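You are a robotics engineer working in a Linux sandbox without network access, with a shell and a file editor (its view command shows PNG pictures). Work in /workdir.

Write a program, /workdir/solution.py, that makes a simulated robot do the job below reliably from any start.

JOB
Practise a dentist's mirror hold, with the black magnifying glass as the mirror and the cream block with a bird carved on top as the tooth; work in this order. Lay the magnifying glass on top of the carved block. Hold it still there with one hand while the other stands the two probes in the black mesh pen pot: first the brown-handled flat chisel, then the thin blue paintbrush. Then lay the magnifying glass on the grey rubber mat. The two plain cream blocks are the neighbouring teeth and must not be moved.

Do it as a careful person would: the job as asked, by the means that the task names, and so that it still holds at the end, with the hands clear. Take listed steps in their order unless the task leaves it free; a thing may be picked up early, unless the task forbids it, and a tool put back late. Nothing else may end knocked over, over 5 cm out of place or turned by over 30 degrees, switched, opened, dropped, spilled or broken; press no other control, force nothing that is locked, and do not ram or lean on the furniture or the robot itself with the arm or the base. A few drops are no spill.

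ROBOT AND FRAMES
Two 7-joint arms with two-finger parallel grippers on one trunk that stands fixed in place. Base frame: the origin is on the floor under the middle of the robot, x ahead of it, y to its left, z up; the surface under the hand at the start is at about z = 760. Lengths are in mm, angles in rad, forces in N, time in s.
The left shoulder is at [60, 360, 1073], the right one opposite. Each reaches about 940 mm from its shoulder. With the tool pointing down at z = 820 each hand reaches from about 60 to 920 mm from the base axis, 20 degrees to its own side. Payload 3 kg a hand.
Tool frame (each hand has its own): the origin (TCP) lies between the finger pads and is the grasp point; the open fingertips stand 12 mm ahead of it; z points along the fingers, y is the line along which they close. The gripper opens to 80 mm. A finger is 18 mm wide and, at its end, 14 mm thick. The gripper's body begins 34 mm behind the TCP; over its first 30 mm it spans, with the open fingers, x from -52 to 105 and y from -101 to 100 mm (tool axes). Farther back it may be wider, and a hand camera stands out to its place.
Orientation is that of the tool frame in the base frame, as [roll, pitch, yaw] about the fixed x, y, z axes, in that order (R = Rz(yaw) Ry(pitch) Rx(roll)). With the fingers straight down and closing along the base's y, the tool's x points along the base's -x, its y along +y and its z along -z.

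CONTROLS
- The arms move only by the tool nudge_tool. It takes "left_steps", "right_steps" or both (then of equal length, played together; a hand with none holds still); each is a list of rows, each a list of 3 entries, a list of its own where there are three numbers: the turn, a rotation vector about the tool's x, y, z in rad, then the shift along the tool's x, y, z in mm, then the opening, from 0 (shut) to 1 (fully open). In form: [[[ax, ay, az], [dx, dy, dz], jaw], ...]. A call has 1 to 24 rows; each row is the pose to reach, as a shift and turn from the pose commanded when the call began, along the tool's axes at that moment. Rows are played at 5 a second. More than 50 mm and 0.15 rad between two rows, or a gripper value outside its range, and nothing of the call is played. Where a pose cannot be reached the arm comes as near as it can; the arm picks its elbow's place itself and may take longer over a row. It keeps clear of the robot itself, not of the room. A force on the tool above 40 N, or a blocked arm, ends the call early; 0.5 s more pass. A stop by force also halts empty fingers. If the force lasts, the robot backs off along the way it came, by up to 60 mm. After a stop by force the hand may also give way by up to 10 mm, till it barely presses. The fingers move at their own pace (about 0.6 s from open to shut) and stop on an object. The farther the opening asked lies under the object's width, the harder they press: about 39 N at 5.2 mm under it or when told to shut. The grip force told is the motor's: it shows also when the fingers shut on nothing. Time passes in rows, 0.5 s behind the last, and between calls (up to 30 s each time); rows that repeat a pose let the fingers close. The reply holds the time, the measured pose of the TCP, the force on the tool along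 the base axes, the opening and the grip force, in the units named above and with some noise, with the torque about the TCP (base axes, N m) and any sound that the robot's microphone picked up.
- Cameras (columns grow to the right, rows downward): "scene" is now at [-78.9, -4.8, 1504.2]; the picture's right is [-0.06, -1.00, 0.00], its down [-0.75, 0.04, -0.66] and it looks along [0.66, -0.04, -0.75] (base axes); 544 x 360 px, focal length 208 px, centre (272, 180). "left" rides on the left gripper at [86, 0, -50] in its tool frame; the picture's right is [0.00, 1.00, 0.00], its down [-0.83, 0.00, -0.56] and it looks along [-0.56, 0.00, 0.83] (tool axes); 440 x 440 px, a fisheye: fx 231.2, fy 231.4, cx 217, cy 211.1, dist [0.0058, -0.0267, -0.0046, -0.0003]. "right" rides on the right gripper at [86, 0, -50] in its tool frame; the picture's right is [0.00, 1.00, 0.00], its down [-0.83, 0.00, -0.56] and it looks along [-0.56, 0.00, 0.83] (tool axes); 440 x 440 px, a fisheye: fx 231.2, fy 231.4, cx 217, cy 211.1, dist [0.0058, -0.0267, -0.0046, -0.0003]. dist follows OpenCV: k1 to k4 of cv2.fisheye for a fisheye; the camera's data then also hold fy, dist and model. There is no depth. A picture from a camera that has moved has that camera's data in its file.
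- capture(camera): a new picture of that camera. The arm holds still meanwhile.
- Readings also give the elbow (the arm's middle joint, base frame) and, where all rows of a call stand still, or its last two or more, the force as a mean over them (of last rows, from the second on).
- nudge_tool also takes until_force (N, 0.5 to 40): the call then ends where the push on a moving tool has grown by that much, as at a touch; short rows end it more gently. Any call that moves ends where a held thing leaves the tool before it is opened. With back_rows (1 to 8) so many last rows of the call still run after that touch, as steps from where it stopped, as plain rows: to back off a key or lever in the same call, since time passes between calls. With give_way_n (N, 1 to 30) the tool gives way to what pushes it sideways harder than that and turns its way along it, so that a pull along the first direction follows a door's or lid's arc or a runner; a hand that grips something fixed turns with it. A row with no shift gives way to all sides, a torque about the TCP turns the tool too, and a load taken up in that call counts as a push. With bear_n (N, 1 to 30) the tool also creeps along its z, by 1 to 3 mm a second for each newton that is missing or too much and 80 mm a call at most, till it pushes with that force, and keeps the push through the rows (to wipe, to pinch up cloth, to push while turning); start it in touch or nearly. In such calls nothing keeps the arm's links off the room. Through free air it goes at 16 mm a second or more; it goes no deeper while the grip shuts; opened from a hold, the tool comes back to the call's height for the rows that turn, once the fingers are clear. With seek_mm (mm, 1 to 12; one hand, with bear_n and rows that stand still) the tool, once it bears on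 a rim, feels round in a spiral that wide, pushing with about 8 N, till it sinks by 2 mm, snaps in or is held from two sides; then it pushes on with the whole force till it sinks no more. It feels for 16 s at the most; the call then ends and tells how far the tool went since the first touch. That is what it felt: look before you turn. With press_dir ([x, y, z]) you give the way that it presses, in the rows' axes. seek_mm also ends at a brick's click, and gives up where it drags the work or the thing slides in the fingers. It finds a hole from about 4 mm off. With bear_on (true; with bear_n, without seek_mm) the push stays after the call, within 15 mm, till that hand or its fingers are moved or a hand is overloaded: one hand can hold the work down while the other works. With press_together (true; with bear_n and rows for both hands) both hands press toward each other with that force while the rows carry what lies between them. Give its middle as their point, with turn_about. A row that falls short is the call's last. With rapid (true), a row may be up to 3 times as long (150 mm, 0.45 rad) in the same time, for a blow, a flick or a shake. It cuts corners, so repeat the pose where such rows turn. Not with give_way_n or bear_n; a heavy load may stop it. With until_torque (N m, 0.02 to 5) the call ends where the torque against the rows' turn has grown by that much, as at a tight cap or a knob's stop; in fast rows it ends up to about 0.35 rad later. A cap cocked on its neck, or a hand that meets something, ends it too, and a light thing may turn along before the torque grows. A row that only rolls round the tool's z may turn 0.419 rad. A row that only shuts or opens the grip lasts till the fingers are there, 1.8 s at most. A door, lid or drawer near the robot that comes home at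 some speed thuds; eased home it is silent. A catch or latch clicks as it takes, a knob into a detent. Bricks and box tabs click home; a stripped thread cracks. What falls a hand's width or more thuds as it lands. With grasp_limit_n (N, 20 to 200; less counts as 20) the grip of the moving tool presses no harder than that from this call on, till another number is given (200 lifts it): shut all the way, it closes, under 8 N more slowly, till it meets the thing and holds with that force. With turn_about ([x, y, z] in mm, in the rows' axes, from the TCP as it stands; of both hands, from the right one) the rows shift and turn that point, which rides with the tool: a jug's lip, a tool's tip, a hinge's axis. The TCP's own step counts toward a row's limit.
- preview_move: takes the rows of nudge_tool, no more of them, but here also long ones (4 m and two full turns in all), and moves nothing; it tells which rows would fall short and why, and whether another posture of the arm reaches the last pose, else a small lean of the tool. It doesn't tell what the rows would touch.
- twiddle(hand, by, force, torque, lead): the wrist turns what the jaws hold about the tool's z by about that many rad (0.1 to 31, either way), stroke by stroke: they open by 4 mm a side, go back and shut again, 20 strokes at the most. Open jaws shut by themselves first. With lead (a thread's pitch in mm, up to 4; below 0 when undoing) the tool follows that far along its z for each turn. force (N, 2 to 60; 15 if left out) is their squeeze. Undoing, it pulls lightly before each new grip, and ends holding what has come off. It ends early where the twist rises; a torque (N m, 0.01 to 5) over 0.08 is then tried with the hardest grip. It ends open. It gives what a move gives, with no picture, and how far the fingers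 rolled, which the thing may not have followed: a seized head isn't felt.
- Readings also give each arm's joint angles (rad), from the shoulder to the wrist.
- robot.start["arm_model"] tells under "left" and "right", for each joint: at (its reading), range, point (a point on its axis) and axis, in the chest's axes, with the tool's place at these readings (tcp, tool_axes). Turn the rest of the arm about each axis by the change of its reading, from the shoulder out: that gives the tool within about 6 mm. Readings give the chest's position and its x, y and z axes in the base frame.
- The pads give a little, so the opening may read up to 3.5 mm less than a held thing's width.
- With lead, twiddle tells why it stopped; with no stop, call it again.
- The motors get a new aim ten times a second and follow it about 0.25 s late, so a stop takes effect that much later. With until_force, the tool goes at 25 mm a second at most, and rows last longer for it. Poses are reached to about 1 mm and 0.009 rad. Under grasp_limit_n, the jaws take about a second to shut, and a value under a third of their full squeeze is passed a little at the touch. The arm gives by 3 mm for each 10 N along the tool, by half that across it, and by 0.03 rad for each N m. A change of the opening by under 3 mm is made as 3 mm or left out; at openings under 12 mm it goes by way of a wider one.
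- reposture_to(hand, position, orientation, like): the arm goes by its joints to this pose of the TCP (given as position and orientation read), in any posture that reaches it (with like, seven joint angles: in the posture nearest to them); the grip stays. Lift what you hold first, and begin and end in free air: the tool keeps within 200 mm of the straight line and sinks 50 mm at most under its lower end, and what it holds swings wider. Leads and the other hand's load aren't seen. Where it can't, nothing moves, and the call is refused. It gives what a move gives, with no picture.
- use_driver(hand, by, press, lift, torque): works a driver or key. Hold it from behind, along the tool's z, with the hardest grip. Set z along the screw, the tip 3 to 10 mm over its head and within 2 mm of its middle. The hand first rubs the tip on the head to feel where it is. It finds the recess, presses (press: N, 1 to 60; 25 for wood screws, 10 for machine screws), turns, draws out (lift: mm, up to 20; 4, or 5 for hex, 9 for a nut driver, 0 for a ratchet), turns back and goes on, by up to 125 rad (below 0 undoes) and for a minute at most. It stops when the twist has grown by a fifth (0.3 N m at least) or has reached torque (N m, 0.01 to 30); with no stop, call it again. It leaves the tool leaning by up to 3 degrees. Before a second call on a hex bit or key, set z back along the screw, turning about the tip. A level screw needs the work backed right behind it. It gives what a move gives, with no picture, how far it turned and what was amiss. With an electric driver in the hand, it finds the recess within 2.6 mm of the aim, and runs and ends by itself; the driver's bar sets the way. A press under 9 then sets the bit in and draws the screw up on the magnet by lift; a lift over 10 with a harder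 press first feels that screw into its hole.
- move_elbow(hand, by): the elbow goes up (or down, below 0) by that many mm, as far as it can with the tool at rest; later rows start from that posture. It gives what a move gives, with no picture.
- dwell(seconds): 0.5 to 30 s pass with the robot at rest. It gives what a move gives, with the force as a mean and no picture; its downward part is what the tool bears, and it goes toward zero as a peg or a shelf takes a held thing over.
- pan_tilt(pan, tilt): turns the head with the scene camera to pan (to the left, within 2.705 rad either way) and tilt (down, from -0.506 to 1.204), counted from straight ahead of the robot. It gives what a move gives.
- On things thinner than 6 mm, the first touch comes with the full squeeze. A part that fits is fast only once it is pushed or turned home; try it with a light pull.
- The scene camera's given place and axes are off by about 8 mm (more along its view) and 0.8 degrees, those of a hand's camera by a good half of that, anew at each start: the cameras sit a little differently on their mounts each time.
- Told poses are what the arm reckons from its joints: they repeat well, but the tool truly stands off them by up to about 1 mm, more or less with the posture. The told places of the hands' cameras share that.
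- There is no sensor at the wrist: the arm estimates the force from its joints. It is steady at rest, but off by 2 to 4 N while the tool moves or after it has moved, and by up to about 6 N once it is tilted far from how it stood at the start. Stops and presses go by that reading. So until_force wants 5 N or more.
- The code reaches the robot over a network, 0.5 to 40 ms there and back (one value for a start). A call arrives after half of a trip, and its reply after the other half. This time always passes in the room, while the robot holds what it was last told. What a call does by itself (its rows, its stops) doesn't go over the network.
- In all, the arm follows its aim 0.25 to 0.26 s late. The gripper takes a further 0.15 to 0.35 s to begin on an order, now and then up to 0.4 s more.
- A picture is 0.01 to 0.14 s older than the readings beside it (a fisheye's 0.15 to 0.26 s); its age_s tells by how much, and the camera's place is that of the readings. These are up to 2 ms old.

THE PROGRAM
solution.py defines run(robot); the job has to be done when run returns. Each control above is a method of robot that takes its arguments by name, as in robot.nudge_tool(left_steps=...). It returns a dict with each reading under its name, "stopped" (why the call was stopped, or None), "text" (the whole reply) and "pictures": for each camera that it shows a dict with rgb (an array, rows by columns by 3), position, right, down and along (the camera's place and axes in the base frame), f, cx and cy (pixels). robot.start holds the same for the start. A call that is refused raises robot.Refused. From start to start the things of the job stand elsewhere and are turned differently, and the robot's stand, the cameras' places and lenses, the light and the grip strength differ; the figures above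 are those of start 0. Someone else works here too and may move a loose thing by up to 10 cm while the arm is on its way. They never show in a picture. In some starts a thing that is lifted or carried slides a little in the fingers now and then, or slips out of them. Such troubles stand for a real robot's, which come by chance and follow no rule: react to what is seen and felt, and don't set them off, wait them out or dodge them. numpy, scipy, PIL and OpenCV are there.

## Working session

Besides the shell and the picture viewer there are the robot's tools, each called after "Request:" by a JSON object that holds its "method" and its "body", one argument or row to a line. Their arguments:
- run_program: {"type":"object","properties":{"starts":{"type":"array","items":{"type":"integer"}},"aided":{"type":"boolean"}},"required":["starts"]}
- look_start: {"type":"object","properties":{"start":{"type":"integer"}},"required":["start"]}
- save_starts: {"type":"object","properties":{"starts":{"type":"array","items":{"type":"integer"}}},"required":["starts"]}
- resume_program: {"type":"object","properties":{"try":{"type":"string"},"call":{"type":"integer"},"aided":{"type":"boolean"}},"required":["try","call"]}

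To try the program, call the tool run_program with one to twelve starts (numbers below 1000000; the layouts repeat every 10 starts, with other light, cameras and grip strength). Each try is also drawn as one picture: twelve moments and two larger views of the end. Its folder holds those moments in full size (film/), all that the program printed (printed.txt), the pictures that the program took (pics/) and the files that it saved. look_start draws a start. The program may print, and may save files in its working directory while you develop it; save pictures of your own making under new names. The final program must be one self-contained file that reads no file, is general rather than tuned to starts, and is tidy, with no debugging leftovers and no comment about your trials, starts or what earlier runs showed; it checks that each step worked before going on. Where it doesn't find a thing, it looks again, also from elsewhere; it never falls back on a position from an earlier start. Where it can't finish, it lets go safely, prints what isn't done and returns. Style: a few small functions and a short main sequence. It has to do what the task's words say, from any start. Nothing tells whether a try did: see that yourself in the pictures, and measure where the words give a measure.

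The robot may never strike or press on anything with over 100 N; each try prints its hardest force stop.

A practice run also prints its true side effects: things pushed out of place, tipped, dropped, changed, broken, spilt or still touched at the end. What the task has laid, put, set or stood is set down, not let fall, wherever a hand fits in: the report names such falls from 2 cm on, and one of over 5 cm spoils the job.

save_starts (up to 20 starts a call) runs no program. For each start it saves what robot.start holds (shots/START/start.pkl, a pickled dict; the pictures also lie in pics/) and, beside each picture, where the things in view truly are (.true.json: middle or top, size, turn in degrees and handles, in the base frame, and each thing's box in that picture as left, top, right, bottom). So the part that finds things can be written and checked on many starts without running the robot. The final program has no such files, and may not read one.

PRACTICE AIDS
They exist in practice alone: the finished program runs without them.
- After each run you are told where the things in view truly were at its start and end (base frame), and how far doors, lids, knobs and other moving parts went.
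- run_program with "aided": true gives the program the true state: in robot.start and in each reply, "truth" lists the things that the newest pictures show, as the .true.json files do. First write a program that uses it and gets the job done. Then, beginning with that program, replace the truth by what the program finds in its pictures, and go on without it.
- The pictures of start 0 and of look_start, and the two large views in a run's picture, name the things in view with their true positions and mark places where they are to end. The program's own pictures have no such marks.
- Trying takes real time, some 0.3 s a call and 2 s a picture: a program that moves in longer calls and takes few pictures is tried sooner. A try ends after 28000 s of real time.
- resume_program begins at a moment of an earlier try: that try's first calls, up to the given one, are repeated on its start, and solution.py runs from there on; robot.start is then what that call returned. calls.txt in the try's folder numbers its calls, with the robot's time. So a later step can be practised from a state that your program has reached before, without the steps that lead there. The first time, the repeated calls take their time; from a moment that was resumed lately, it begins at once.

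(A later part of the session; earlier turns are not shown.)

Request:
{"method": "run_program", "body": {
  "starts": [120,121,122,123,124,125,126,127,128,129]
}}

```text
start 120: the program ran to its end; ended at 317 s after 252 calls; force stops 0; side effects: none; picture: runs/037_start120/film.png
truly, at the start (base frame, mm): magnifying glass middle [379.0, -279.0, 769.0], turned 96.0 degrees; carved bird block middle [433.0, -74.0, 791.0], turned -70.0 degrees; flat chisel middle [509.0, 71.0, 771.0], turned -25.0 degrees; pen pot middle [419.0, 201.0, 809.0], turned -170.0 degrees; art brush middle [210.0, 317.0, 765.0], turned -97.0 degrees; rubber carving mat middle [530.0, -285.0, 761.0], turned -87.0 degrees; plain basswood block middle [680.0, 50.0, 791.0], turned -90.0 degrees; plain basswood block middle [592.0, -141.0, 791.0], turned -21.0 degrees; alt key middle [740.0, 322.0, 776.0], slid to -0.0 (shut 0.0, open 3.0); function key middle [727.0, 342.0, 776.0], slid to -0.0 (shut 0.0, open 3.0); space bar middle [779.0, 261.0, 776.0], slid to -0.0 (shut 0.0, open 3.0); control key middle [715.0, 362.0, 776.0], slid to -0.0 (shut 0.0, open 3.0); sanding block middle [515.0, 385.0, 775.0], turned -10.0 degrees; letter x key middle [763.0, 322.0, 778.0], slid to -0.0 (shut 0.0, open 3.0); letter c key middle [773.0, 306.0, 778.0], slid to -0.0 (shut 0.0, open 3.0); letter z key middle [752.0, 338.0, 778.0], slid to -0.0 (shut 0.0, open 3.0)
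truly, at the end (base frame, mm): magnifying glass middle [524.0, -293.0, 772.0], turned 46.0 degrees; carved bird block middle [433.0, -74.0, 791.0], turned -70.0 degrees; flat chisel middle [416.0, 203.0, 828.0], turned -16.0 degrees; pen pot middle [419.0, 201.0, 809.0], turned -170.0 degrees; art brush middle [389.0, 192.0, 859.0], turned 173.0 degrees; rubber carving mat middle [530.0, -285.0, 761.0], turned -87.0 degrees; plain basswood block middle [680.0, 50.0, 791.0], turned -90.0 degrees; plain basswood block middle [592.0, -141.0, 791.0], turned -21.0 degrees; sanding block middle [515.0, 385.0, 775.0], turned -10.0 degrees; source knob middle [632.0, -489.0, 822.0], turned to 0.0 degrees (shut 0.0, open 70.0); wide gouge middle [490.0, 555.0, 776.0], turned -88.0 degrees; volume knob middle [635.0, -545.0, 822.0], turned to 0.0 degrees (shut 0.0, open 270.0); narrow gouge middle [532.0, 555.0, 776.0], turned -92.0 degrees; amplifier middle [650.0, -500.0, 787.0], turned -90.0 degrees; tool tray middle [535.0, 555.0, 771.0], turned -90.0 degrees; speaker plug middle [677.0, -552.0, 826.0], turned -90.0 degrees
truly, parts that move: alt key slides from 0 (shut) to 3 (open) mm: -0 at the start, -0 to -0 on the way, -0 at the end; function key slides from 0 (shut) to 3 (open) mm: -0 at the start, -0 to -0 on the way, -0 at the end; space bar slides from 0 (shut) to 3 (open) mm: -0 at the start, -0 to -0 on the way, -0 at the end; control key slides from 0 (shut) to 3 (open) mm: -0 at the start, -0 to -0 on the way, -0 at the end; letter x key slides from 0 (shut) to 3 (open) mm: -0 at the start, -0 to -0 on the way, -0 at the end; letter c key slides from 0 (shut) to 3 (open) mm: -0 at the start, -0 to -0 on the way, -0 at the end; letter z key slides from 0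 (shut) to 3 (open) mm: -0 at the start, -0 to -0 on the way, -0 at the end; amplifier power switch turns from -22 (shut) to 22 (open) degrees: -22 at the start, -22 to -22 on the way, -22 at the end
The job is done.

start 121: the program ran to its end; ended at 280 s after 221 calls; force stops 0; side effects: none; picture: runs/037_start121/film.png
truly, at the start (base frame, mm): magnifying glass middle [353.0, -448.0, 769.0], turned -32.0 degrees; carved bird block middle [516.0, -146.0, 791.0], turned -6.0 degrees; flat chisel middle [559.0, 71.0, 771.0], turned -25.0 degrees; pen pot middle [393.0, 207.0, 809.0], turned 57.0 degrees; art brush middle [292.0, -51.0, 765.0], turned 60.0 degrees; rubber carving mat middle [565.0, -314.0, 761.0], turned 81.0 degrees; plain basswood block middle [730.0, 50.0, 791.0], turned -90.0 degrees; plain basswood block middle [698.0, -139.0, 791.0], turned -16.0 degrees; amplifier power switch middle [679.0, -439.0, 823.0], turned to -22.0 degrees (shut -22.0, open 22.0); source knob middle [682.0, -489.0, 822.0], turned to 0.0 degrees (shut 0.0, open 70.0); volume knob middle [685.0, -545.0, 822.0], turned to 0.0 degrees (shut 0.0, open 270.0); speaker plug middle [727.0, -552.0, 826.0], turned -90.0 degrees; amplifier middle [700.0, -500.0, 787.0], turned -90.0 degrees; space bar middle [829.0, 262.0, 776.0], slid to -0.0 (shut 0.0, open 3.0); alt key middle [790.0, 322.0, 776.0], slid to -0.0 (shut 0.0, open 3.0); alt graph key middle [867.0, 201.0, 776.0], slid to -0.0 (shut 0.0, open 3.0)
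truly, at the end (base frame, mm): magnifying glass middle [562.0, -320.0, 772.0], turned 35.0 degrees; carved bird block middle [516.0, -146.0, 791.0], turned -6.0 degrees; flat chisel middle [388.0, 207.0, 828.0], turned -37.0 degrees; pen pot middle [394.0, 207.0, 809.0], turned 57.0 degrees; art brush middle [377.0, 233.0, 859.0], turned 141.0 degrees; rubber carving mat middle [565.0, -314.0, 761.0], turned 81.0 degrees; plain basswood block middle [730.0, 50.0, 791.0], turned -90.0 degrees; plain basswood block middle [698.0, -139.0, 791.0], turned -16.0 degrees; sanding block middle [565.0, 385.0, 775.0], turned -10.0 degrees; source knob middle [682.0, -489.0, 822.0], turned to 0.0 degrees (shut 0.0, open 70.0); wide gouge middle [540.0, 555.0, 776.0], turned -88.0 degrees; narrow gouge middle [582.0, 555.0, 776.0], turned -92.0 degrees; volume knob middle [685.0, -545.0, 822.0], turned to 0.0 degrees (shut 0.0, open 270.0); tool tray middle [585.0, 555.0, 771.0], turned -90.0 degrees; amplifier middle [700.0, -500.0, 787.0], turned -90.0 degrees; speaker plug middle [727.0, -552.0, 826.0], turned -90.0 degrees
truly, parts that move: amplifier power switch turns from -22 (shut) to 22 (open) degrees: -22 at the start, -22 to -22 on the way, -22 at the end; source knob turns from 0 (shut) to 70 (open) degrees: 0 at the start, 0 to 0 on the way, 0 at the end; volume knob turns from 0 (shut) to 270 (open) degrees: 0 at the start, 0 to 0 on the way, 0 at the end; space bar slides from 0 (shut) to 3 (open) mm: -0 at the start, -0 to -0 on the way, -0 at the end; alt key slides from 0 (shut) to 3 (open) mm: -0 at the start, -0 to -0 on the way, -0 at the end; alt graph key slides from 0 (shut) to 3 (open) mm: -0 at the start, -0 to -0 on the way, -0 at the end; function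 key slides from 0 (shut) to 3 (open) mm: -0 at the start, -0 to -0 on the way, -0 at the end; letter c key slides from 0 (shut) to 3 (open) mm: -0 at the start, -0 to -0 on the way, -0 at the end
The job is done.

start 122: the program ran to its end; ended at 285 s after 218 calls; force stops 0; side effects: none; picture: runs/037_start122/film.png
truly, at the start (base frame, mm): magnifying glass middle [324.0, -206.0, 769.0], turned 103.0 degrees; carved bird block middle [568.0, -98.0, 791.0], turned 87.0 degrees; flat chisel middle [609.0, 121.0, 771.0], turned -25.0 degrees; pen pot middle [321.0, 378.0, 809.0], turned -92.0 degrees; art brush middle [449.0, 8.0, 765.0], turned 108.0 degrees; rubber carving mat middle [538.0, -284.0, 761.0], turned -82.0 degrees; plain basswood block middle [780.0, 100.0, 791.0], turned -90.0 degrees; plain basswood block middle [696.0, -92.0, 791.0], turned 23.0 degrees; amplifier power switch middle [729.0, -389.0, 823.0], turned to -22.0 degrees (shut -22.0, open 22.0); source knob middle [732.0, -439.0, 822.0], turned to 0.0 degrees (shut 0.0, open 70.0); sanding block middle [615.0, 435.0, 775.0], turned -10.0 degrees; eraser middle [780.0, -280.0, 766.0], turned -70.0 degrees
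truly, at the end (base frame, mm): magnifying glass middle [533.0, -281.0, 772.0], turned -39.0 degrees; carved bird block middle [568.0, -98.0, 791.0], turned 87.0 degrees; flat chisel middle [318.0, 375.0, 828.0], turned 6.0 degrees; pen pot middle [321.0, 378.0, 809.0], turned -92.0 degrees; art brush middle [292.0, 387.0, 859.0], turned -175.0 degrees; rubber carving mat middle [538.0, -284.0, 761.0], turned -82.0 degrees; plain basswood block middle [780.0, 100.0, 791.0], turned -90.0 degrees; plain basswood block middle [696.0, -92.0, 791.0], turned 23.0 degrees; sanding block middle [615.0, 435.0, 775.0], turned -10.0 degrees; source knob middle [732.0, -439.0, 822.0], turned to 0.0 degrees (shut 0.0, open 70.0); volume knob middle [735.0, -495.0, 822.0], turned to 0.0 degrees (shut 0.0, open 270.0); wide gouge middle [590.0, 605.0, 776.0], turned -88.0 degrees; amplifier middle [750.0, -450.0, 787.0], turned -90.0 degrees; narrow gouge middle [632.0, 605.0, 776.0], turned -92.0 degrees; speaker plug middle [777.0, -503.0, 826.0], turned -90.0 degrees; tool tray middle [635.0, 605.0, 771.0], turned -90.0 degrees
truly, parts that move: amplifier power switch turns from -22 (shut) to 22 (open) degrees: -22 at the start, -22 to -22 on the way, -22 at the end; source knob turns from 0 (shut) to 70 (open) degrees: 0 at the start, 0 to 0 on the way, 0 at the end; space bar slides from 0 (shut) to 3 (open) mm: -0 at the start, -0 to -0 on the way, -0 at the end; alt key slides from 0 (shut) to 3 (open) mm: -0 at the start, -0 to -0 on the way, -0 at the end; function key slides from 0 (shut) to 3 (open) mm: -0 at the start, -0 to -0 on the way, -0 at the end; alt graph key slides from 0 (shut) to 3 (open) mm: -0 at the start, -0 to -0 on the way, -0 at the end; letter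 v key slides from 0 (shut) to 3 (open) mm: -0 at the start, -0 to -0 on the way, -0 at the end; control key slides from 0 (shut) to 3 (open) mm: -0 at the start, -0 to -0 on the way, -0 at the end
The job is done.

start 123: the program ran to its end; ended at 262 s after 202 calls; force stops 0; side effects: none; picture: runs/037_start123/film.png
truly, at the start (base frame, mm): magnifying glass middle [364.0, -72.0, 769.0], turned -22.0 degrees; carved bird block middle [570.0, -87.0, 791.0], turned -180.0 degrees; flat chisel middle [609.0, 21.0, 771.0], turned -25.0 degrees; pen pot middle [441.0, 298.0, 809.0], turned 25.0 degrees; art brush middle [391.0, 100.0, 765.0], turned -31.0 degrees; rubber carving mat middle [630.0, -335.0, 761.0], turned -87.0 degrees; plain basswood block middle [694.0, 155.0, 791.0], turned 1.0 degrees; plain basswood block middle [740.0, -202.0, 791.0], turned 175.0 degrees; amplifier power switch middle [729.0, -489.0, 823.0], turned to -22.0 degrees (shut -22.0, open 22.0); eraser middle [780.0, -380.0, 766.0], turned -70.0 degrees; pencil middle [836.0, -271.0, 764.0], turned -87.0 degrees; pencil middle [865.0, -270.0, 764.0], turned -92.0 degrees; source knob middle [732.0, -539.0, 822.0], turned to 0.0 degrees (shut 0.0, open 70.0); sanding block middle [615.0, 335.0, 775.0], turned -10.0 degrees; pencil middle [894.0, -271.0, 764.0], turned -97.0 degrees; control key middle [815.0, 312.0, 776.0], slid to -0.0 (shut 0.0, open 3.0)
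truly, at the end (base frame, mm): magnifying glass middle [625.0, -340.0, 772.0], turned 50.0 degrees; carved bird block middle [570.0, -87.0, 791.0], turned -179.0 degrees; flat chisel middle [427.0, 310.0, 837.0], turned -48.0 degrees; pen pot middle [441.0, 298.0, 809.0], turned 25.0 degrees; art brush middle [411.0, 297.0, 858.0], turned 170.0 degrees; rubber carving mat middle [630.0, -335.0, 761.0], turned -87.0 degrees; plain basswood block middle [694.0, 155.0, 791.0], turned 1.0 degrees; plain basswood block middle [740.0, -202.0, 791.0], turned 175.0 degrees; sanding block middle [615.0, 335.0, 775.0], turned -10.0 degrees; wide gouge middle [590.0, 505.0, 776.0], turned -88.0 degrees; narrow gouge middle [632.0, 505.0, 776.0], turned -92.0 degrees; tool tray middle [635.0, 505.0, 771.0], turned -90.0 degrees; source knob middle [732.0, -539.0, 822.0], turned to 0.0 degrees (shut 0.0, open 70.0); volume knob middle [735.0, -595.0, 822.0], turned to 0.0 degrees (shut 0.0, open 270.0)
truly, parts that move: amplifier power switch turns from -22 (shut) to 22 (open) degrees: -22 at the start, -22 to -22 on the way, -22 at the end; source knob turns from 0 (shut) to 70 (open) degrees: 0 at the start, 0 to 0 on the way, 0 at the end; control key slides from 0 (shut) to 3 (open) mm: -0 at the start, -0 to -0 on the way, -0 at the end; function key slides from 0 (shut) to 3 (open) mm: -0 at the start, -0 to -0 on the way, -0 at the end; alt key slides from 0 (shut) to 3 (open) mm: -0 at the start, -0 to -0 on the way, -0 at the end; shift key slides from 0 (shut) to 3 (open) mm: -0 at the start, -0 to -0 on the way, -0 at the end; letter z key slides from 0 (shut) to 3 (open) mm: -0 at the start, -0 to -0 on the way, -0 at the end; letter x key slides from 0 (shut)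 to 3 (open) mm: -0 at the start, -0 to -0 on the way, -0 at the end
The job is done.

start 124: the program ran to its end; ended at 263 s after 200 calls; force stops 0; side effects: none; picture: runs/037_start124/film.png
truly, at the start (base frame, mm): magnifying glass middle [420.0, -435.0, 769.0], turned 112.0 degrees; carved bird block middle [570.0, -79.0, 791.0], turned -112.0 degrees; flat chisel middle [609.0, 71.0, 771.0], turned -25.0 degrees; pen pot middle [333.0, 322.0, 809.0], turned 128.0 degrees; art brush middle [465.0, 34.0, 765.0], turned -79.0 degrees; rubber carving mat middle [617.0, -302.0, 761.0], turned 103.0 degrees; plain basswood block middle [644.0, 204.0, 791.0], turned 135.0 degrees; plain basswood block middle [745.0, -141.0, 791.0], turned -102.0 degrees; sanding block middle [615.0, 385.0, 775.0], turned -10.0 degrees; alt key middle [840.0, 322.0, 776.0], slid to -0.0 (shut 0.0, open 3.0); function key middle [827.0, 342.0, 776.0], slid to -0.0 (shut 0.0, open 3.0); control key middle [815.0, 362.0, 776.0], slid to -0.0 (shut 0.0, open 3.0); space bar middle [879.0, 262.0, 776.0], slid to -0.0 (shut 0.0, open 3.0); letter x key middle [863.0, 322.0, 778.0], slid to -0.0 (shut 0.0, open 3.0); letter z key middle [852.0, 338.0, 778.0], slid to -0.0 (shut 0.0, open 3.0); amplifier power switch middle [729.0, -439.0, 823.0], turned to -22.0 degrees (shut -22.0, open 22.0)
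truly, at the end (base frame, mm): magnifying glass middle [610.0, -297.0, 772.0], turned -34.0 degrees; carved bird block middle [570.0, -79.0, 791.0], turned -112.0 degrees; flat chisel middle [323.0, 304.0, 838.0], turned 77.0 degrees; pen pot middle [333.0, 322.0, 809.0], turned 128.0 degrees; art brush middle [335.0, 291.0, 859.0], turned -111.0 degrees; rubber carving mat middle [617.0, -302.0, 761.0], turned 103.0 degrees; plain basswood block middle [644.0, 204.0, 791.0], turned 135.0 degrees; plain basswood block middle [745.0, -141.0, 791.0], turned -102.0 degrees; sanding block middle [615.0, 385.0, 775.0], turned -10.0 degrees; wide gouge middle [590.0, 555.0, 776.0], turned -88.0 degrees; source knob middle [732.0, -489.0, 822.0], turned to 0.0 degrees (shut 0.0, open 70.0); narrow gouge middle [632.0, 555.0, 776.0], turned -92.0 degrees; tool tray middle [635.0, 555.0, 771.0], turned -90.0 degrees; volume knob middle [735.0, -545.0, 822.0], turned to 0.0 degrees (shut 0.0, open 270.0); amplifier middle [750.0, -500.0, 787.0], turned -90.0 degrees; speaker plug middle [777.0, -552.0, 826.0], turned -90.0 degrees
truly, parts that move: alt key slides from 0 (shut) to 3 (open) mm: -0 at the start, -0 to -0 on the way, -0 at the end; function key slides from 0 (shut) to 3 (open) mm: -0 at the start, -0 to -0 on the way, -0 at the end; control key slides from 0 (shut) to 3 (open) mm: -0 at the start, -0 to -0 on the way, -0 at the end; space bar slides from 0 (shut) to 3 (open) mm: -0 at the start, -0 to -0 on the way, -0 at the end; letter x key slides from 0 (shut) to 3 (open) mm: -0 at the start, -0 to -0 on the way, -0 at the end; letter z key slides from 0 (shut) to 3 (open) mm: -0 at the start, -0 to -0 on the way, -0 at the end; amplifier power switch turns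 from -22 (shut) to 22 (open) degrees: -22 at the start, -22 to -22 on the way, -22 at the end; source knob turns from 0 (shut) to 70 (open) degrees: 0 at the start, 0 to 0 on the way, 0 at the end
The job is done.

start 125: the program ran to its end; ended at 282 s after 218 calls; force stops 0; side effects: none; picture: runs/037_start125/film.png
truly, at the start (base frame, mm): magnifying glass middle [427.0, -354.0, 769.0], turned -117.0 degrees; carved bird block middle [531.0, -91.0, 791.0], turned -103.0 degrees; flat chisel middle [609.0, 71.0, 771.0], turned -25.0 degrees; pen pot middle [428.0, 444.0, 809.0], turned -79.0 degrees; art brush middle [374.0, 70.0, 765.0], turned 79.0 degrees; rubber carving mat middle [630.0, -285.0, 761.0], turned -87.0 degrees; plain basswood block middle [683.0, 190.0, 791.0], turned -47.0 degrees; plain basswood block middle [730.0, -125.0, 791.0], turned -172.0 degrees
truly, at the end (base frame, mm): magnifying glass middle [624.0, -279.0, 772.0], turned -41.0 degrees; carved bird block middle [531.0, -91.0, 791.0], turned -103.0 degrees; flat chisel middle [424.0, 441.0, 828.0], turned 2.0 degrees; pen pot middle [428.0, 444.0, 809.0], turned -79.0 degrees; art brush middle [456.0, 428.0, 862.0], turned -61.0 degrees; rubber carving mat middle [630.0, -285.0, 761.0], turned -87.0 degrees; plain basswood block middle [683.0, 190.0, 791.0], turned -47.0 degrees; plain basswood block middle [730.0, -125.0, 791.0], turned -172.0 degrees; sanding block middle [615.0, 385.0, 775.0], turned -10.0 degrees; wide gouge middle [590.0, 555.0, 776.0], turned -88.0 degrees; source knob middle [732.0, -489.0, 822.0], turned to 0.0 degrees (shut 0.0, open 70.0); narrow gouge middle [632.0, 555.0, 776.0], turned -92.0 degrees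; tool tray middle [635.0, 555.0, 771.0], turned -90.0 degrees; volume knob middle [735.0, -545.0, 822.0], turned to 0.0 degrees (shut 0.0, open 270.0); amplifier middle [750.0, -500.0, 787.0], turned -90.0 degrees; speaker plug middle [777.0, -552.0, 826.0], turned -90.0 degrees
truly, parts that move: alt key slides from 0 (shut) to 3 (open) mm: -0 at the start, -0 to -0 on the way, -0 at the end; function key slides from 0 (shut) to 3 (open) mm: -0 at the start, -0 to -0 on the way, -0 at the end; control key slides from 0 (shut) to 3 (open) mm: -0 at the start, -0 to -0 on the way, -0 at the end; space bar slides from 0 (shut) to 3 (open) mm: -0 at the start, -0 to -0 on the way, -0 at the end; letter x key slides from 0 (shut) to 3 (open) mm: -0 at the start, -0 to -0 on the way, -0 at the end; letter z key slides from 0 (shut) to 3 (open) mm: -0 at the start, -0 to -0 on the way, -0 at the end; letter c key slides from 0 (shut) to 3 (open) mm: -0 at the start, -0 to -0 on the way, -0 at the end; shift key slides from 0 (shut) to 3 (open) mm: -0 at the start, -0 to -0 on the way, -0 at the end
The job is done.

start 126: the program ran to its end; ended at 266 s after 201 calls; force stops 0; side effects: none; picture: runs/037_start126/film.png
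truly, at the start (base frame, mm): magnifying glass middle [274.0, -140.0, 769.0], turned 123.0 degrees; carved bird block middle [465.0, -59.0, 791.0], turned -145.0 degrees; flat chisel middle [509.0, 71.0, 771.0], turned -25.0 degrees; pen pot middle [359.0, 316.0, 809.0], turned 73.0 degrees; art brush middle [362.0, 131.0, 765.0], turned -80.0 degrees; rubber carving mat middle [530.0, -285.0, 761.0], turned -87.0 degrees; plain basswood block middle [680.0, 50.0, 791.0], turned -90.0 degrees; plain basswood block middle [639.0, -133.0, 791.0], turned 49.0 degrees; alt key middle [740.0, 322.0, 776.0], slid to -0.0 (shut 0.0, open 3.0); function key middle [727.0, 342.0, 776.0], slid to -0.0 (shut 0.0, open 3.0); space bar middle [779.0, 261.0, 776.0], slid to -0.0 (shut 0.0, open 3.0); control key middle [715.0, 362.0, 776.0], slid to -0.0 (shut 0.0, open 3.0); letter x key middle [763.0, 322.0, 778.0], slid to -0.0 (shut 0.0, open 3.0); letter c key middle [773.0, 306.0, 778.0], slid to -0.0 (shut 0.0, open 3.0); letter z key middle [752.0, 338.0, 778.0], slid to -0.0 (shut 0.0, open 3.0); letter v key middle [783.0, 290.0, 778.0], slid to -0.0 (shut 0.0, open 3.0)
truly, at the end (base frame, mm): magnifying glass middle [522.0, -280.0, 772.0], turned -41.0 degrees; carved bird block middle [465.0, -59.0, 791.0], turned -145.0 degrees; flat chisel middle [364.0, 318.0, 827.0], turned 178.0 degrees; pen pot middle [359.0, 316.0, 809.0], turned 73.0 degrees; art brush middle [328.0, 317.0, 860.0], turned 153.0 degrees; rubber carving mat middle [530.0, -285.0, 761.0], turned -87.0 degrees; plain basswood block middle [680.0, 50.0, 791.0], turned -90.0 degrees; plain basswood block middle [639.0, -133.0, 791.0], turned 49.0 degrees; sanding block middle [515.0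, 385.0, 775.0], turned -10.0 degrees; source knob middle [632.0, -489.0, 822.0], turned to 0.0 degrees (shut 0.0, open 70.0); volume knob middle [635.0, -545.0, 822.0], turned to 0.0 degrees (shut 0.0, open 270.0); wide gouge middle [490.0, 555.0, 776.0], turned -88.0 degrees; narrow gouge middle [532.0, 555.0, 776.0], turned -92.0 degrees; amplifier middle [650.0, -500.0, 787.0], turned -90.0 degrees; speaker plug middle [677.0, -552.0, 826.0], turned -90.0 degrees; tool tray middle [535.0, 555.0, 771.0], turned -90.0 degrees
truly, parts that move: alt key slides from 0 (shut) to 3 (open) mm: -0 at the start, -0 to -0 on the way, -0 at the end; function key slides from 0 (shut) to 3 (open) mm: -0 at the start, -0 to -0 on the way, -0 at the end; space bar slides from 0 (shut) to 3 (open) mm: -0 at the start, -0 to -0 on the way, -0 at the end; control key slides from 0 (shut) to 3 (open) mm: -0 at the start, -0 to -0 on the way, -0 at the end; letter x key slides from 0 (shut) to 3 (open) mm: -0 at the start, -0 to -0 on the way, -0 at the end; letter c key slides from 0 (shut) to 3 (open) mm: -0 at the start, -0 to -0 on the way, -0 at the end; letter z key slides from 0 (shut) to 3 (open) mm: -0 at the start, -0 to -0 on the way, -0 at the end; letter v key slides from 0 (shut) to 3 (open) mm: -0 at the start, -0 to -0 on the way, -0 at the end
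The job is done.

start 127: the program ran to its end; ended at 287 s after 228 calls; force stops 0; side effects: none; picture: runs/037_start127/film.png
truly, at the start (base frame, mm): magnifying glass middle [350.0, -445.0, 769.0], turned -72.0 degrees; carved bird block middle [526.0, -181.0, 791.0], turned -171.0 degrees; flat chisel middle [559.0, 71.0, 771.0], turned -25.0 degrees; pen pot middle [411.0, 263.0, 809.0], turned 100.0 degrees; art brush middle [383.0, 23.0, 765.0], turned -53.0 degrees; rubber carving mat middle [585.0, -321.0, 761.0], turned -178.0 degrees; plain basswood block middle [730.0, 50.0, 791.0], turned -90.0 degrees; plain basswood block middle [693.0, -122.0, 791.0], turned 112.0 degrees; amplifier power switch middle [679.0, -439.0, 823.0], turned to -22.0 degrees (shut -22.0, open 22.0); source knob middle [682.0, -489.0, 822.0], turned to 0.0 degrees (shut 0.0, open 70.0); space bar middle [829.0, 262.0, 776.0], slid to -0.0 (shut 0.0, open 3.0); alt graph key middle [867.0, 201.0, 776.0], slid to -0.0 (shut 0.0, open 3.0); desktop key middle [880.0, 181.0, 776.0], slid to -0.0 (shut 0.0, open 3.0); volume knob middle [685.0, -545.0, 822.0], turned to 0.0 degrees (shut 0.0, open 270.0); alt key middle [790.0, 322.0, 776.0], slid to -0.0 (shut 0.0, open 3.0); letter n key middle [854.0, 258.0, 778.0], slid to -0.0 (shut 0.0, open 3.0)
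truly, at the end (base frame, mm): magnifying glass middle [579.0, -328.0, 772.0], turned 45.0 degrees; carved bird block middle [526.0, -181.0, 791.0], turned -171.0 degrees; flat chisel middle [413.0, 267.0, 827.0], turned -133.0 degrees; pen pot middle [411.0, 263.0, 809.0], turned 100.0 degrees; art brush middle [393.0, 237.0, 860.0], turned -150.0 degrees; rubber carving mat middle [585.0, -321.0, 761.0], turned -178.0 degrees; plain basswood block middle [730.0, 50.0, 791.0], turned -90.0 degrees; plain basswood block middle [693.0, -122.0, 791.0], turned 112.0 degrees; sanding block middle [565.0, 385.0, 775.0], turned -10.0 degrees; source knob middle [682.0, -489.0, 822.0], turned to 0.0 degrees (shut 0.0, open 70.0); wide gouge middle [540.0, 555.0, 776.0], turned -88.0 degrees; narrow gouge middle [582.0, 555.0, 776.0], turned -92.0 degrees; volume knob middle [685.0, -545.0, 822.0], turned to 0.0 degrees (shut 0.0, open 270.0); tool tray middle [585.0, 555.0, 771.0], turned -90.0 degrees; amplifier middle [700.0, -500.0, 787.0], turned -90.0 degrees; eraser middle [730.0, -330.0, 766.0], turned -70.0 degrees
truly, parts that move: amplifier power switch turns from -22 (shut) to 22 (open) degrees: -22 at the start, -22 to -22 on the way, -22 at the end; source knob turns from 0 (shut) to 70 (open) degrees: 0 at the start, 0 to 0 on the way, 0 at the end; space bar slides from 0 (shut) to 3 (open) mm: -0 at the start, -0 to -0 on the way, -0 at the end; alt graph key slides from 0 (shut) to 3 (open) mm: -0 at the start, -0 to -0 on the way, -0 at the end; desktop key slides from 0 (shut) to 3 (open) mm: -0 at the start, -0 to -0 on the way, -0 at the end; volume knob turns from 0 (shut) to 270 (open) degrees: 0 at the start, 0 to 0 on the way, 0 at the end; alt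 key slides from 0 (shut) to 3 (open) mm: -0 at the start, -0 to -0 on the way, -0 at the end; letter n key slides from 0 (shut) to 3 (open) mm: -0 at the start, -0 to -0 on the way, -0 at the end
The job is done.

start 128: the program ran to its end; ended at 264 s after 201 calls; force stops 0; side effects: none; picture: runs/037_start128/film.png
truly, at the start (base frame, mm): magnifying glass middle [378.0, -320.0, 769.0], turned -16.0 degrees; carved bird block middle [641.0, -78.0, 791.0], turned -174.0 degrees; flat chisel middle [609.0, 121.0, 771.0], turned -25.0 degrees; pen pot middle [414.0, 483.0, 809.0], turned -172.0 degrees; art brush middle [323.0, 183.0, 765.0], turned 106.0 degrees; rubber carving mat middle [623.0, -277.0, 761.0], turned -90.0 degrees; plain basswood block middle [780.0, 100.0, 791.0], turned -90.0 degrees; plain basswood block middle [761.0, -111.0, 791.0], turned 85.0 degrees; sanding block middle [615.0, 435.0, 775.0], turned -10.0 degrees; amplifier power switch middle [729.0, -389.0, 823.0], turned to -22.0 degrees (shut -22.0, open 22.0); source knob middle [732.0, -439.0, 822.0], turned to 0.0 degrees (shut 0.0, open 70.0); eraser middle [780.0, -280.0, 766.0], turned -70.0 degrees; control key middle [815.0, 412.0, 776.0], slid to -0.0 (shut 0.0, open 3.0); function key middle [827.0, 392.0, 776.0], slid to -0.0 (shut 0.0, open 3.0); alt key middle [840.0, 372.0, 776.0], slid to -0.0 (shut 0.0, open 3.0); shift key middle [836.0, 414.0, 778.0], slid to -0.0 (shut 0.0, open 3.0)
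truly, at the end (base frame, mm): magnifying glass middle [618.0, -273.0, 772.0], turned -45.0 degrees; carved bird block middle [641.0, -78.0, 791.0], turned -174.0 degrees; flat chisel middle [431.0, 486.0, 834.0], turned -163.0 degrees; pen pot middle [414.0, 483.0, 809.0], turned -172.0 degrees; art brush middle [394.0, 461.0, 857.0], turned -120.0 degrees; rubber carving mat middle [623.0, -277.0, 761.0], turned -90.0 degrees; plain basswood block middle [780.0, 100.0, 791.0], turned -90.0 degrees; plain basswood block middle [761.0, -111.0, 791.0], turned 85.0 degrees; sanding block middle [615.0, 435.0, 775.0], turned -10.0 degrees; source knob middle [732.0, -439.0, 822.0], turned to 0.0 degrees (shut 0.0, open 70.0); volume knob middle [735.0, -495.0, 822.0], turned to 0.0 degrees (shut 0.0, open 270.0); wide gouge middle [590.0, 605.0, 776.0], turned -88.0 degrees; amplifier middle [750.0, -450.0, 787.0], turned -90.0 degrees; narrow gouge middle [632.0, 605.0, 776.0], turned -92.0 degrees; speaker plug middle [777.0, -503.0, 826.0], turned -90.0 degrees; tool tray middle [635.0, 605.0, 771.0], turned -90.0 degrees
truly, parts that move: amplifier power switch turns from -22 (shut) to 22 (open) degrees: -22 at the start, -22 to -22 on the way, -22 at the end; source knob turns from 0 (shut) to 70 (open) degrees: 0 at the start, 0 to 0 on the way, 0 at the end; control key slides from 0 (shut) to 3 (open) mm: -0 at the start, -0 to -0 on the way, -0 at the end; function key slides from 0 (shut) to 3 (open) mm: -0 at the start, -0 to -0 on the way, -0 at the end; alt key slides from 0 (shut) to 3 (open) mm: -0 at the start, -0 to -0 on the way, -0 at the end; shift key slides from 0 (shut) to 3 (open) mm: -0 at the start, -0 to -0 on the way, -0 at the end; volume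 knob turns from 0 (shut) to 270 (open) degrees: 0 at the start, 0 to 0 on the way, 0 at the end; space bar slides from 0 (shut) to 3 (open) mm: -0 at the start, -0 to -0 on the way, -0 at the end
The job is done.

start 129: the program ran to its end; ended at 256 s after 199 calls; force stops 0; side effects: none; picture: runs/037_start129/film.png
truly, at the start (base frame, mm): magnifying glass middle [359.0, -150.0, 769.0], turned 154.0 degrees; carved bird block middle [586.0, -150.0, 791.0], turned 165.0 degrees; flat chisel middle [559.0, 71.0, 771.0], turned -25.0 degrees; pen pot middle [329.0, 439.0, 809.0], turned 158.0 degrees; art brush middle [363.0, 56.0, 765.0], turned -117.0 degrees; rubber carving mat middle [554.0, -300.0, 761.0], turned 80.0 degrees; plain basswood block middle [730.0, 50.0, 791.0], turned -90.0 degrees; plain basswood block middle [710.0, -100.0, 791.0], turned -90.0 degrees; sanding block middle [565.0, 385.0, 775.0], turned -10.0 degrees; amplifier power switch middle [679.0, -439.0, 823.0], turned to -22.0 degrees (shut -22.0, open 22.0); eraser middle [730.0, -330.0, 766.0], turned -70.0 degrees; control key middle [765.0, 362.0, 776.0], slid to -0.0 (shut 0.0, open 3.0); function key middle [777.0, 342.0, 776.0], slid to -0.0 (shut 0.0, open 3.0); pencil middle [786.0, -220.0, 764.0], turned -87.0 degrees; alt key middle [790.0, 322.0, 776.0], slid to -0.0 (shut 0.0, open 3.0); wide gouge middle [540.0, 555.0, 776.0], turned -88.0 degrees
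truly, at the end (base frame, mm): magnifying glass middle [544.0, -306.0, 772.0], turned 33.0 degrees; carved bird block middle [586.0, -150.0, 791.0], turned 165.0 degrees; flat chisel middle [314.0, 426.0, 837.0], turned 47.0 degrees; pen pot middle [329.0, 439.0, 809.0], turned 158.0 degrees; art brush middle [325.0, 410.0, 857.0], turned -106.0 degrees; rubber carving mat middle [554.0, -300.0, 761.0], turned 80.0 degrees; plain basswood block middle [730.0, 50.0, 791.0], turned -90.0 degrees; plain basswood block middle [710.0, -100.0, 791.0], turned -90.0 degrees; sanding block middle [565.0, 385.0, 775.0], turned -10.0 degrees; source knob middle [682.0, -489.0, 822.0], turned to 0.0 degrees (shut 0.0, open 70.0); wide gouge middle [540.0, 555.0, 776.0], turned -88.0 degrees; narrow gouge middle [582.0, 555.0, 776.0], turned -92.0 degrees; volume knob middle [685.0, -545.0, 822.0], turned to 0.0 degrees (shut 0.0, open 270.0); tool tray middle [585.0, 555.0, 771.0], turned -90.0 degrees; amplifier middle [700.0, -500.0, 787.0], turned -90.0 degrees; speaker plug middle [727.0, -552.0, 826.0], turned -90.0 degrees
truly, parts that move: amplifier power switch turns from -22 (shut) to 22 (open) degrees: -22 at the start, -22 to -22 on the way, -22 at the end; control key slides from 0 (shut) to 3 (open) mm: -0 at the start, -0 to -0 on the way, -0 at the end; function key slides from 0 (shut) to 3 (open) mm: -0 at the start, -0 to -0 on the way, -0 at the end; alt key slides from 0 (shut) to 3 (open) mm: -0 at the start, -0 to -0 on the way, -0 at the end; source knob turns from 0 (shut) to 70 (open) degrees: 0 at the start, 0 to 0 on the way, 0 at the end; space bar slides from 0 (shut) to 3 (open) mm: -0 at the start, -0 to -0 on the way, -0 at the end; letter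 c key slides from 0 (shut) to 3 (open) mm: -0 at the start, -0 to -0 on the way, -0 at the end; letter v key slides from 0 (shut) to 3 (open) mm: -0 at the start, -0 to -0 on the way, -0 at the end
The job is done.
```

```bash
cd /workdir && cmp solution.py dev/final_037.py && echo same; ls runs/037_start120 runs/037_start120/film; head -30 runs/037_start120/calls.txt | cut -c1-200; cat dev/pics.py; for s in 120 121 122 123 124 125 126 127 128 129; do echo $s $(ls runs/037_start$s/pics/*.png | wc -l) $(cat runs/037_start$s/printed.txt | tr '\n' ' '); done
```

```text
same
runs/037_start120:
calls.txt
film
film.png
pics
printed.txt
solution.py

runs/037_start120/film:
00_0s.png
01_20s.png
02_61s.png
03_79s.png
04_99s.png
05_117s.png
06_139s.png
07_165s.png
08_194s.png
09_233s.png
10_275s.png
11_317s.png
1 2.5 s nudge_tool
2 3.5 s dwell
3 3.6 s capture
4 6.0 s nudge_tool
5 7.0 s dwell
6 7.1 s capture
7 8.6 s nudge_tool
8 9.6 s dwell
9 9.6 s capture
10 12.3 s nudge_tool
11 13.3 s dwell
12 13.3 s capture
13 16.2 s nudge_tool
14 17.2 s dwell
15 17.2 s capture
16 20.0 s nudge_tool
17 21.0 s dwell
18 21.0 s capture
19 22.8 s nudge_tool
20 23.8 s dwell
21 23.8 s capture
22 25.3 s nudge_tool
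23 26.3 s dwell
24 26.3 s capture
25 28.2 s nudge_tool
26 29.3 s dwell
27 29.3 s capture
28 31.4 s nudge_tool
29 32.4 s dwell
30 32.4 s capture
import sys,glob,json,cv2,numpy as np
run,a,b=sys.argv[1],int(sys.argv[2]),int(sys.argv[3]); step=int(sys.argv[4]) if len(sys.argv)>4 else 1; size=int(sys.argv[5]) if len(sys.argv)>5 else 260
F=[f for f in sorted(glob.glob(f'/workdir/runs/{run}/pics/*.png')) if '/000_' not in f]; ims=[]
T=[l.split()[1] for l in open(f'/workdir/runs/{run}/calls.txt') if 'capture' in l]
for k in list(range(len(F)))[a:b:step]:
    im=cv2.imread(F[k]); j=json.load(open(F[k][:-4]+'.json')); im=(255*(im/255.)**.7).astype('uint8')
    im=np.ascontiguousarray(cv2.resize(im[::-1,::-1],(size,size),interpolation=cv2.INTER_AREA))
    cv2.putText(im,'%d %s t%s %s'%(k,F[k].split('_')[-1][0],T[k][:-2],' '.join('%.0f'%x for x in j['position'])),(2,12),0,.42,(0,255,255),1); ims.append(im)
n=1300//size
while len(ims)%n: ims.append(ims[0]*0)
cv2.imwrite('/tmp/m.png',np.vstack([np.hstack(ims[i:i+n]) for i in range(0,len(ims),n)]))
120 58 The job is done.
121 54 The job is done.
122 54 The job is done.
123 50 The job is done.
124 50 The job is done.
125 54 The job is done.
126 50 The job is done.
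127 56 The job is done.
128 50 The job is done.
129 50 The job is done.
```

View /workdir/runs/037_start120/film.png

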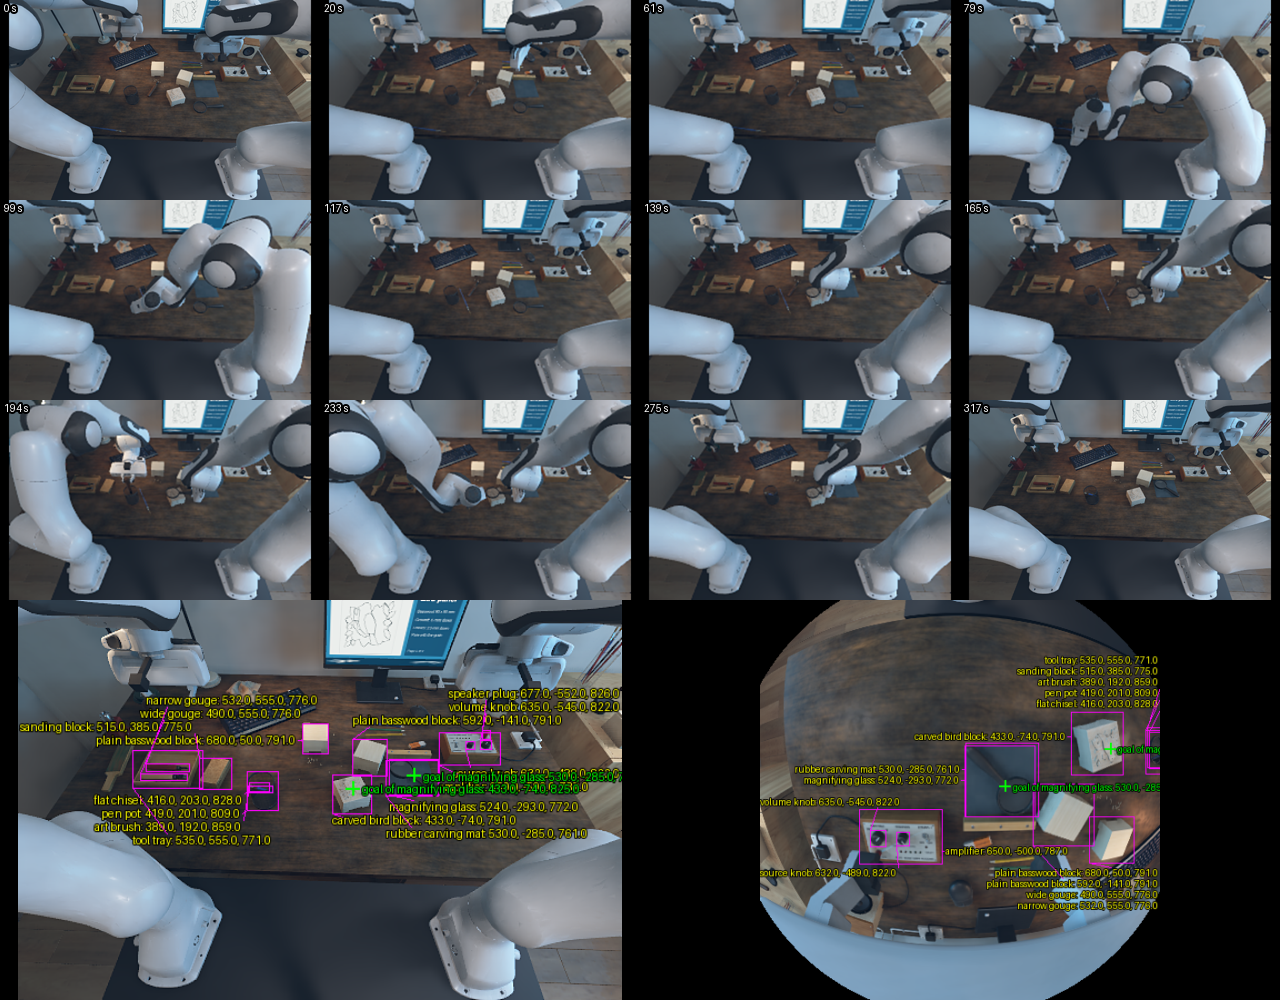

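```bash
cd /workdir && for s in 120 121 122 125 127; do python dev/pics.py 037_start$s 10 60 1 162; cp /tmp/m.png /tmp/m$s.png; done; echo ok
```

```text
ok
```

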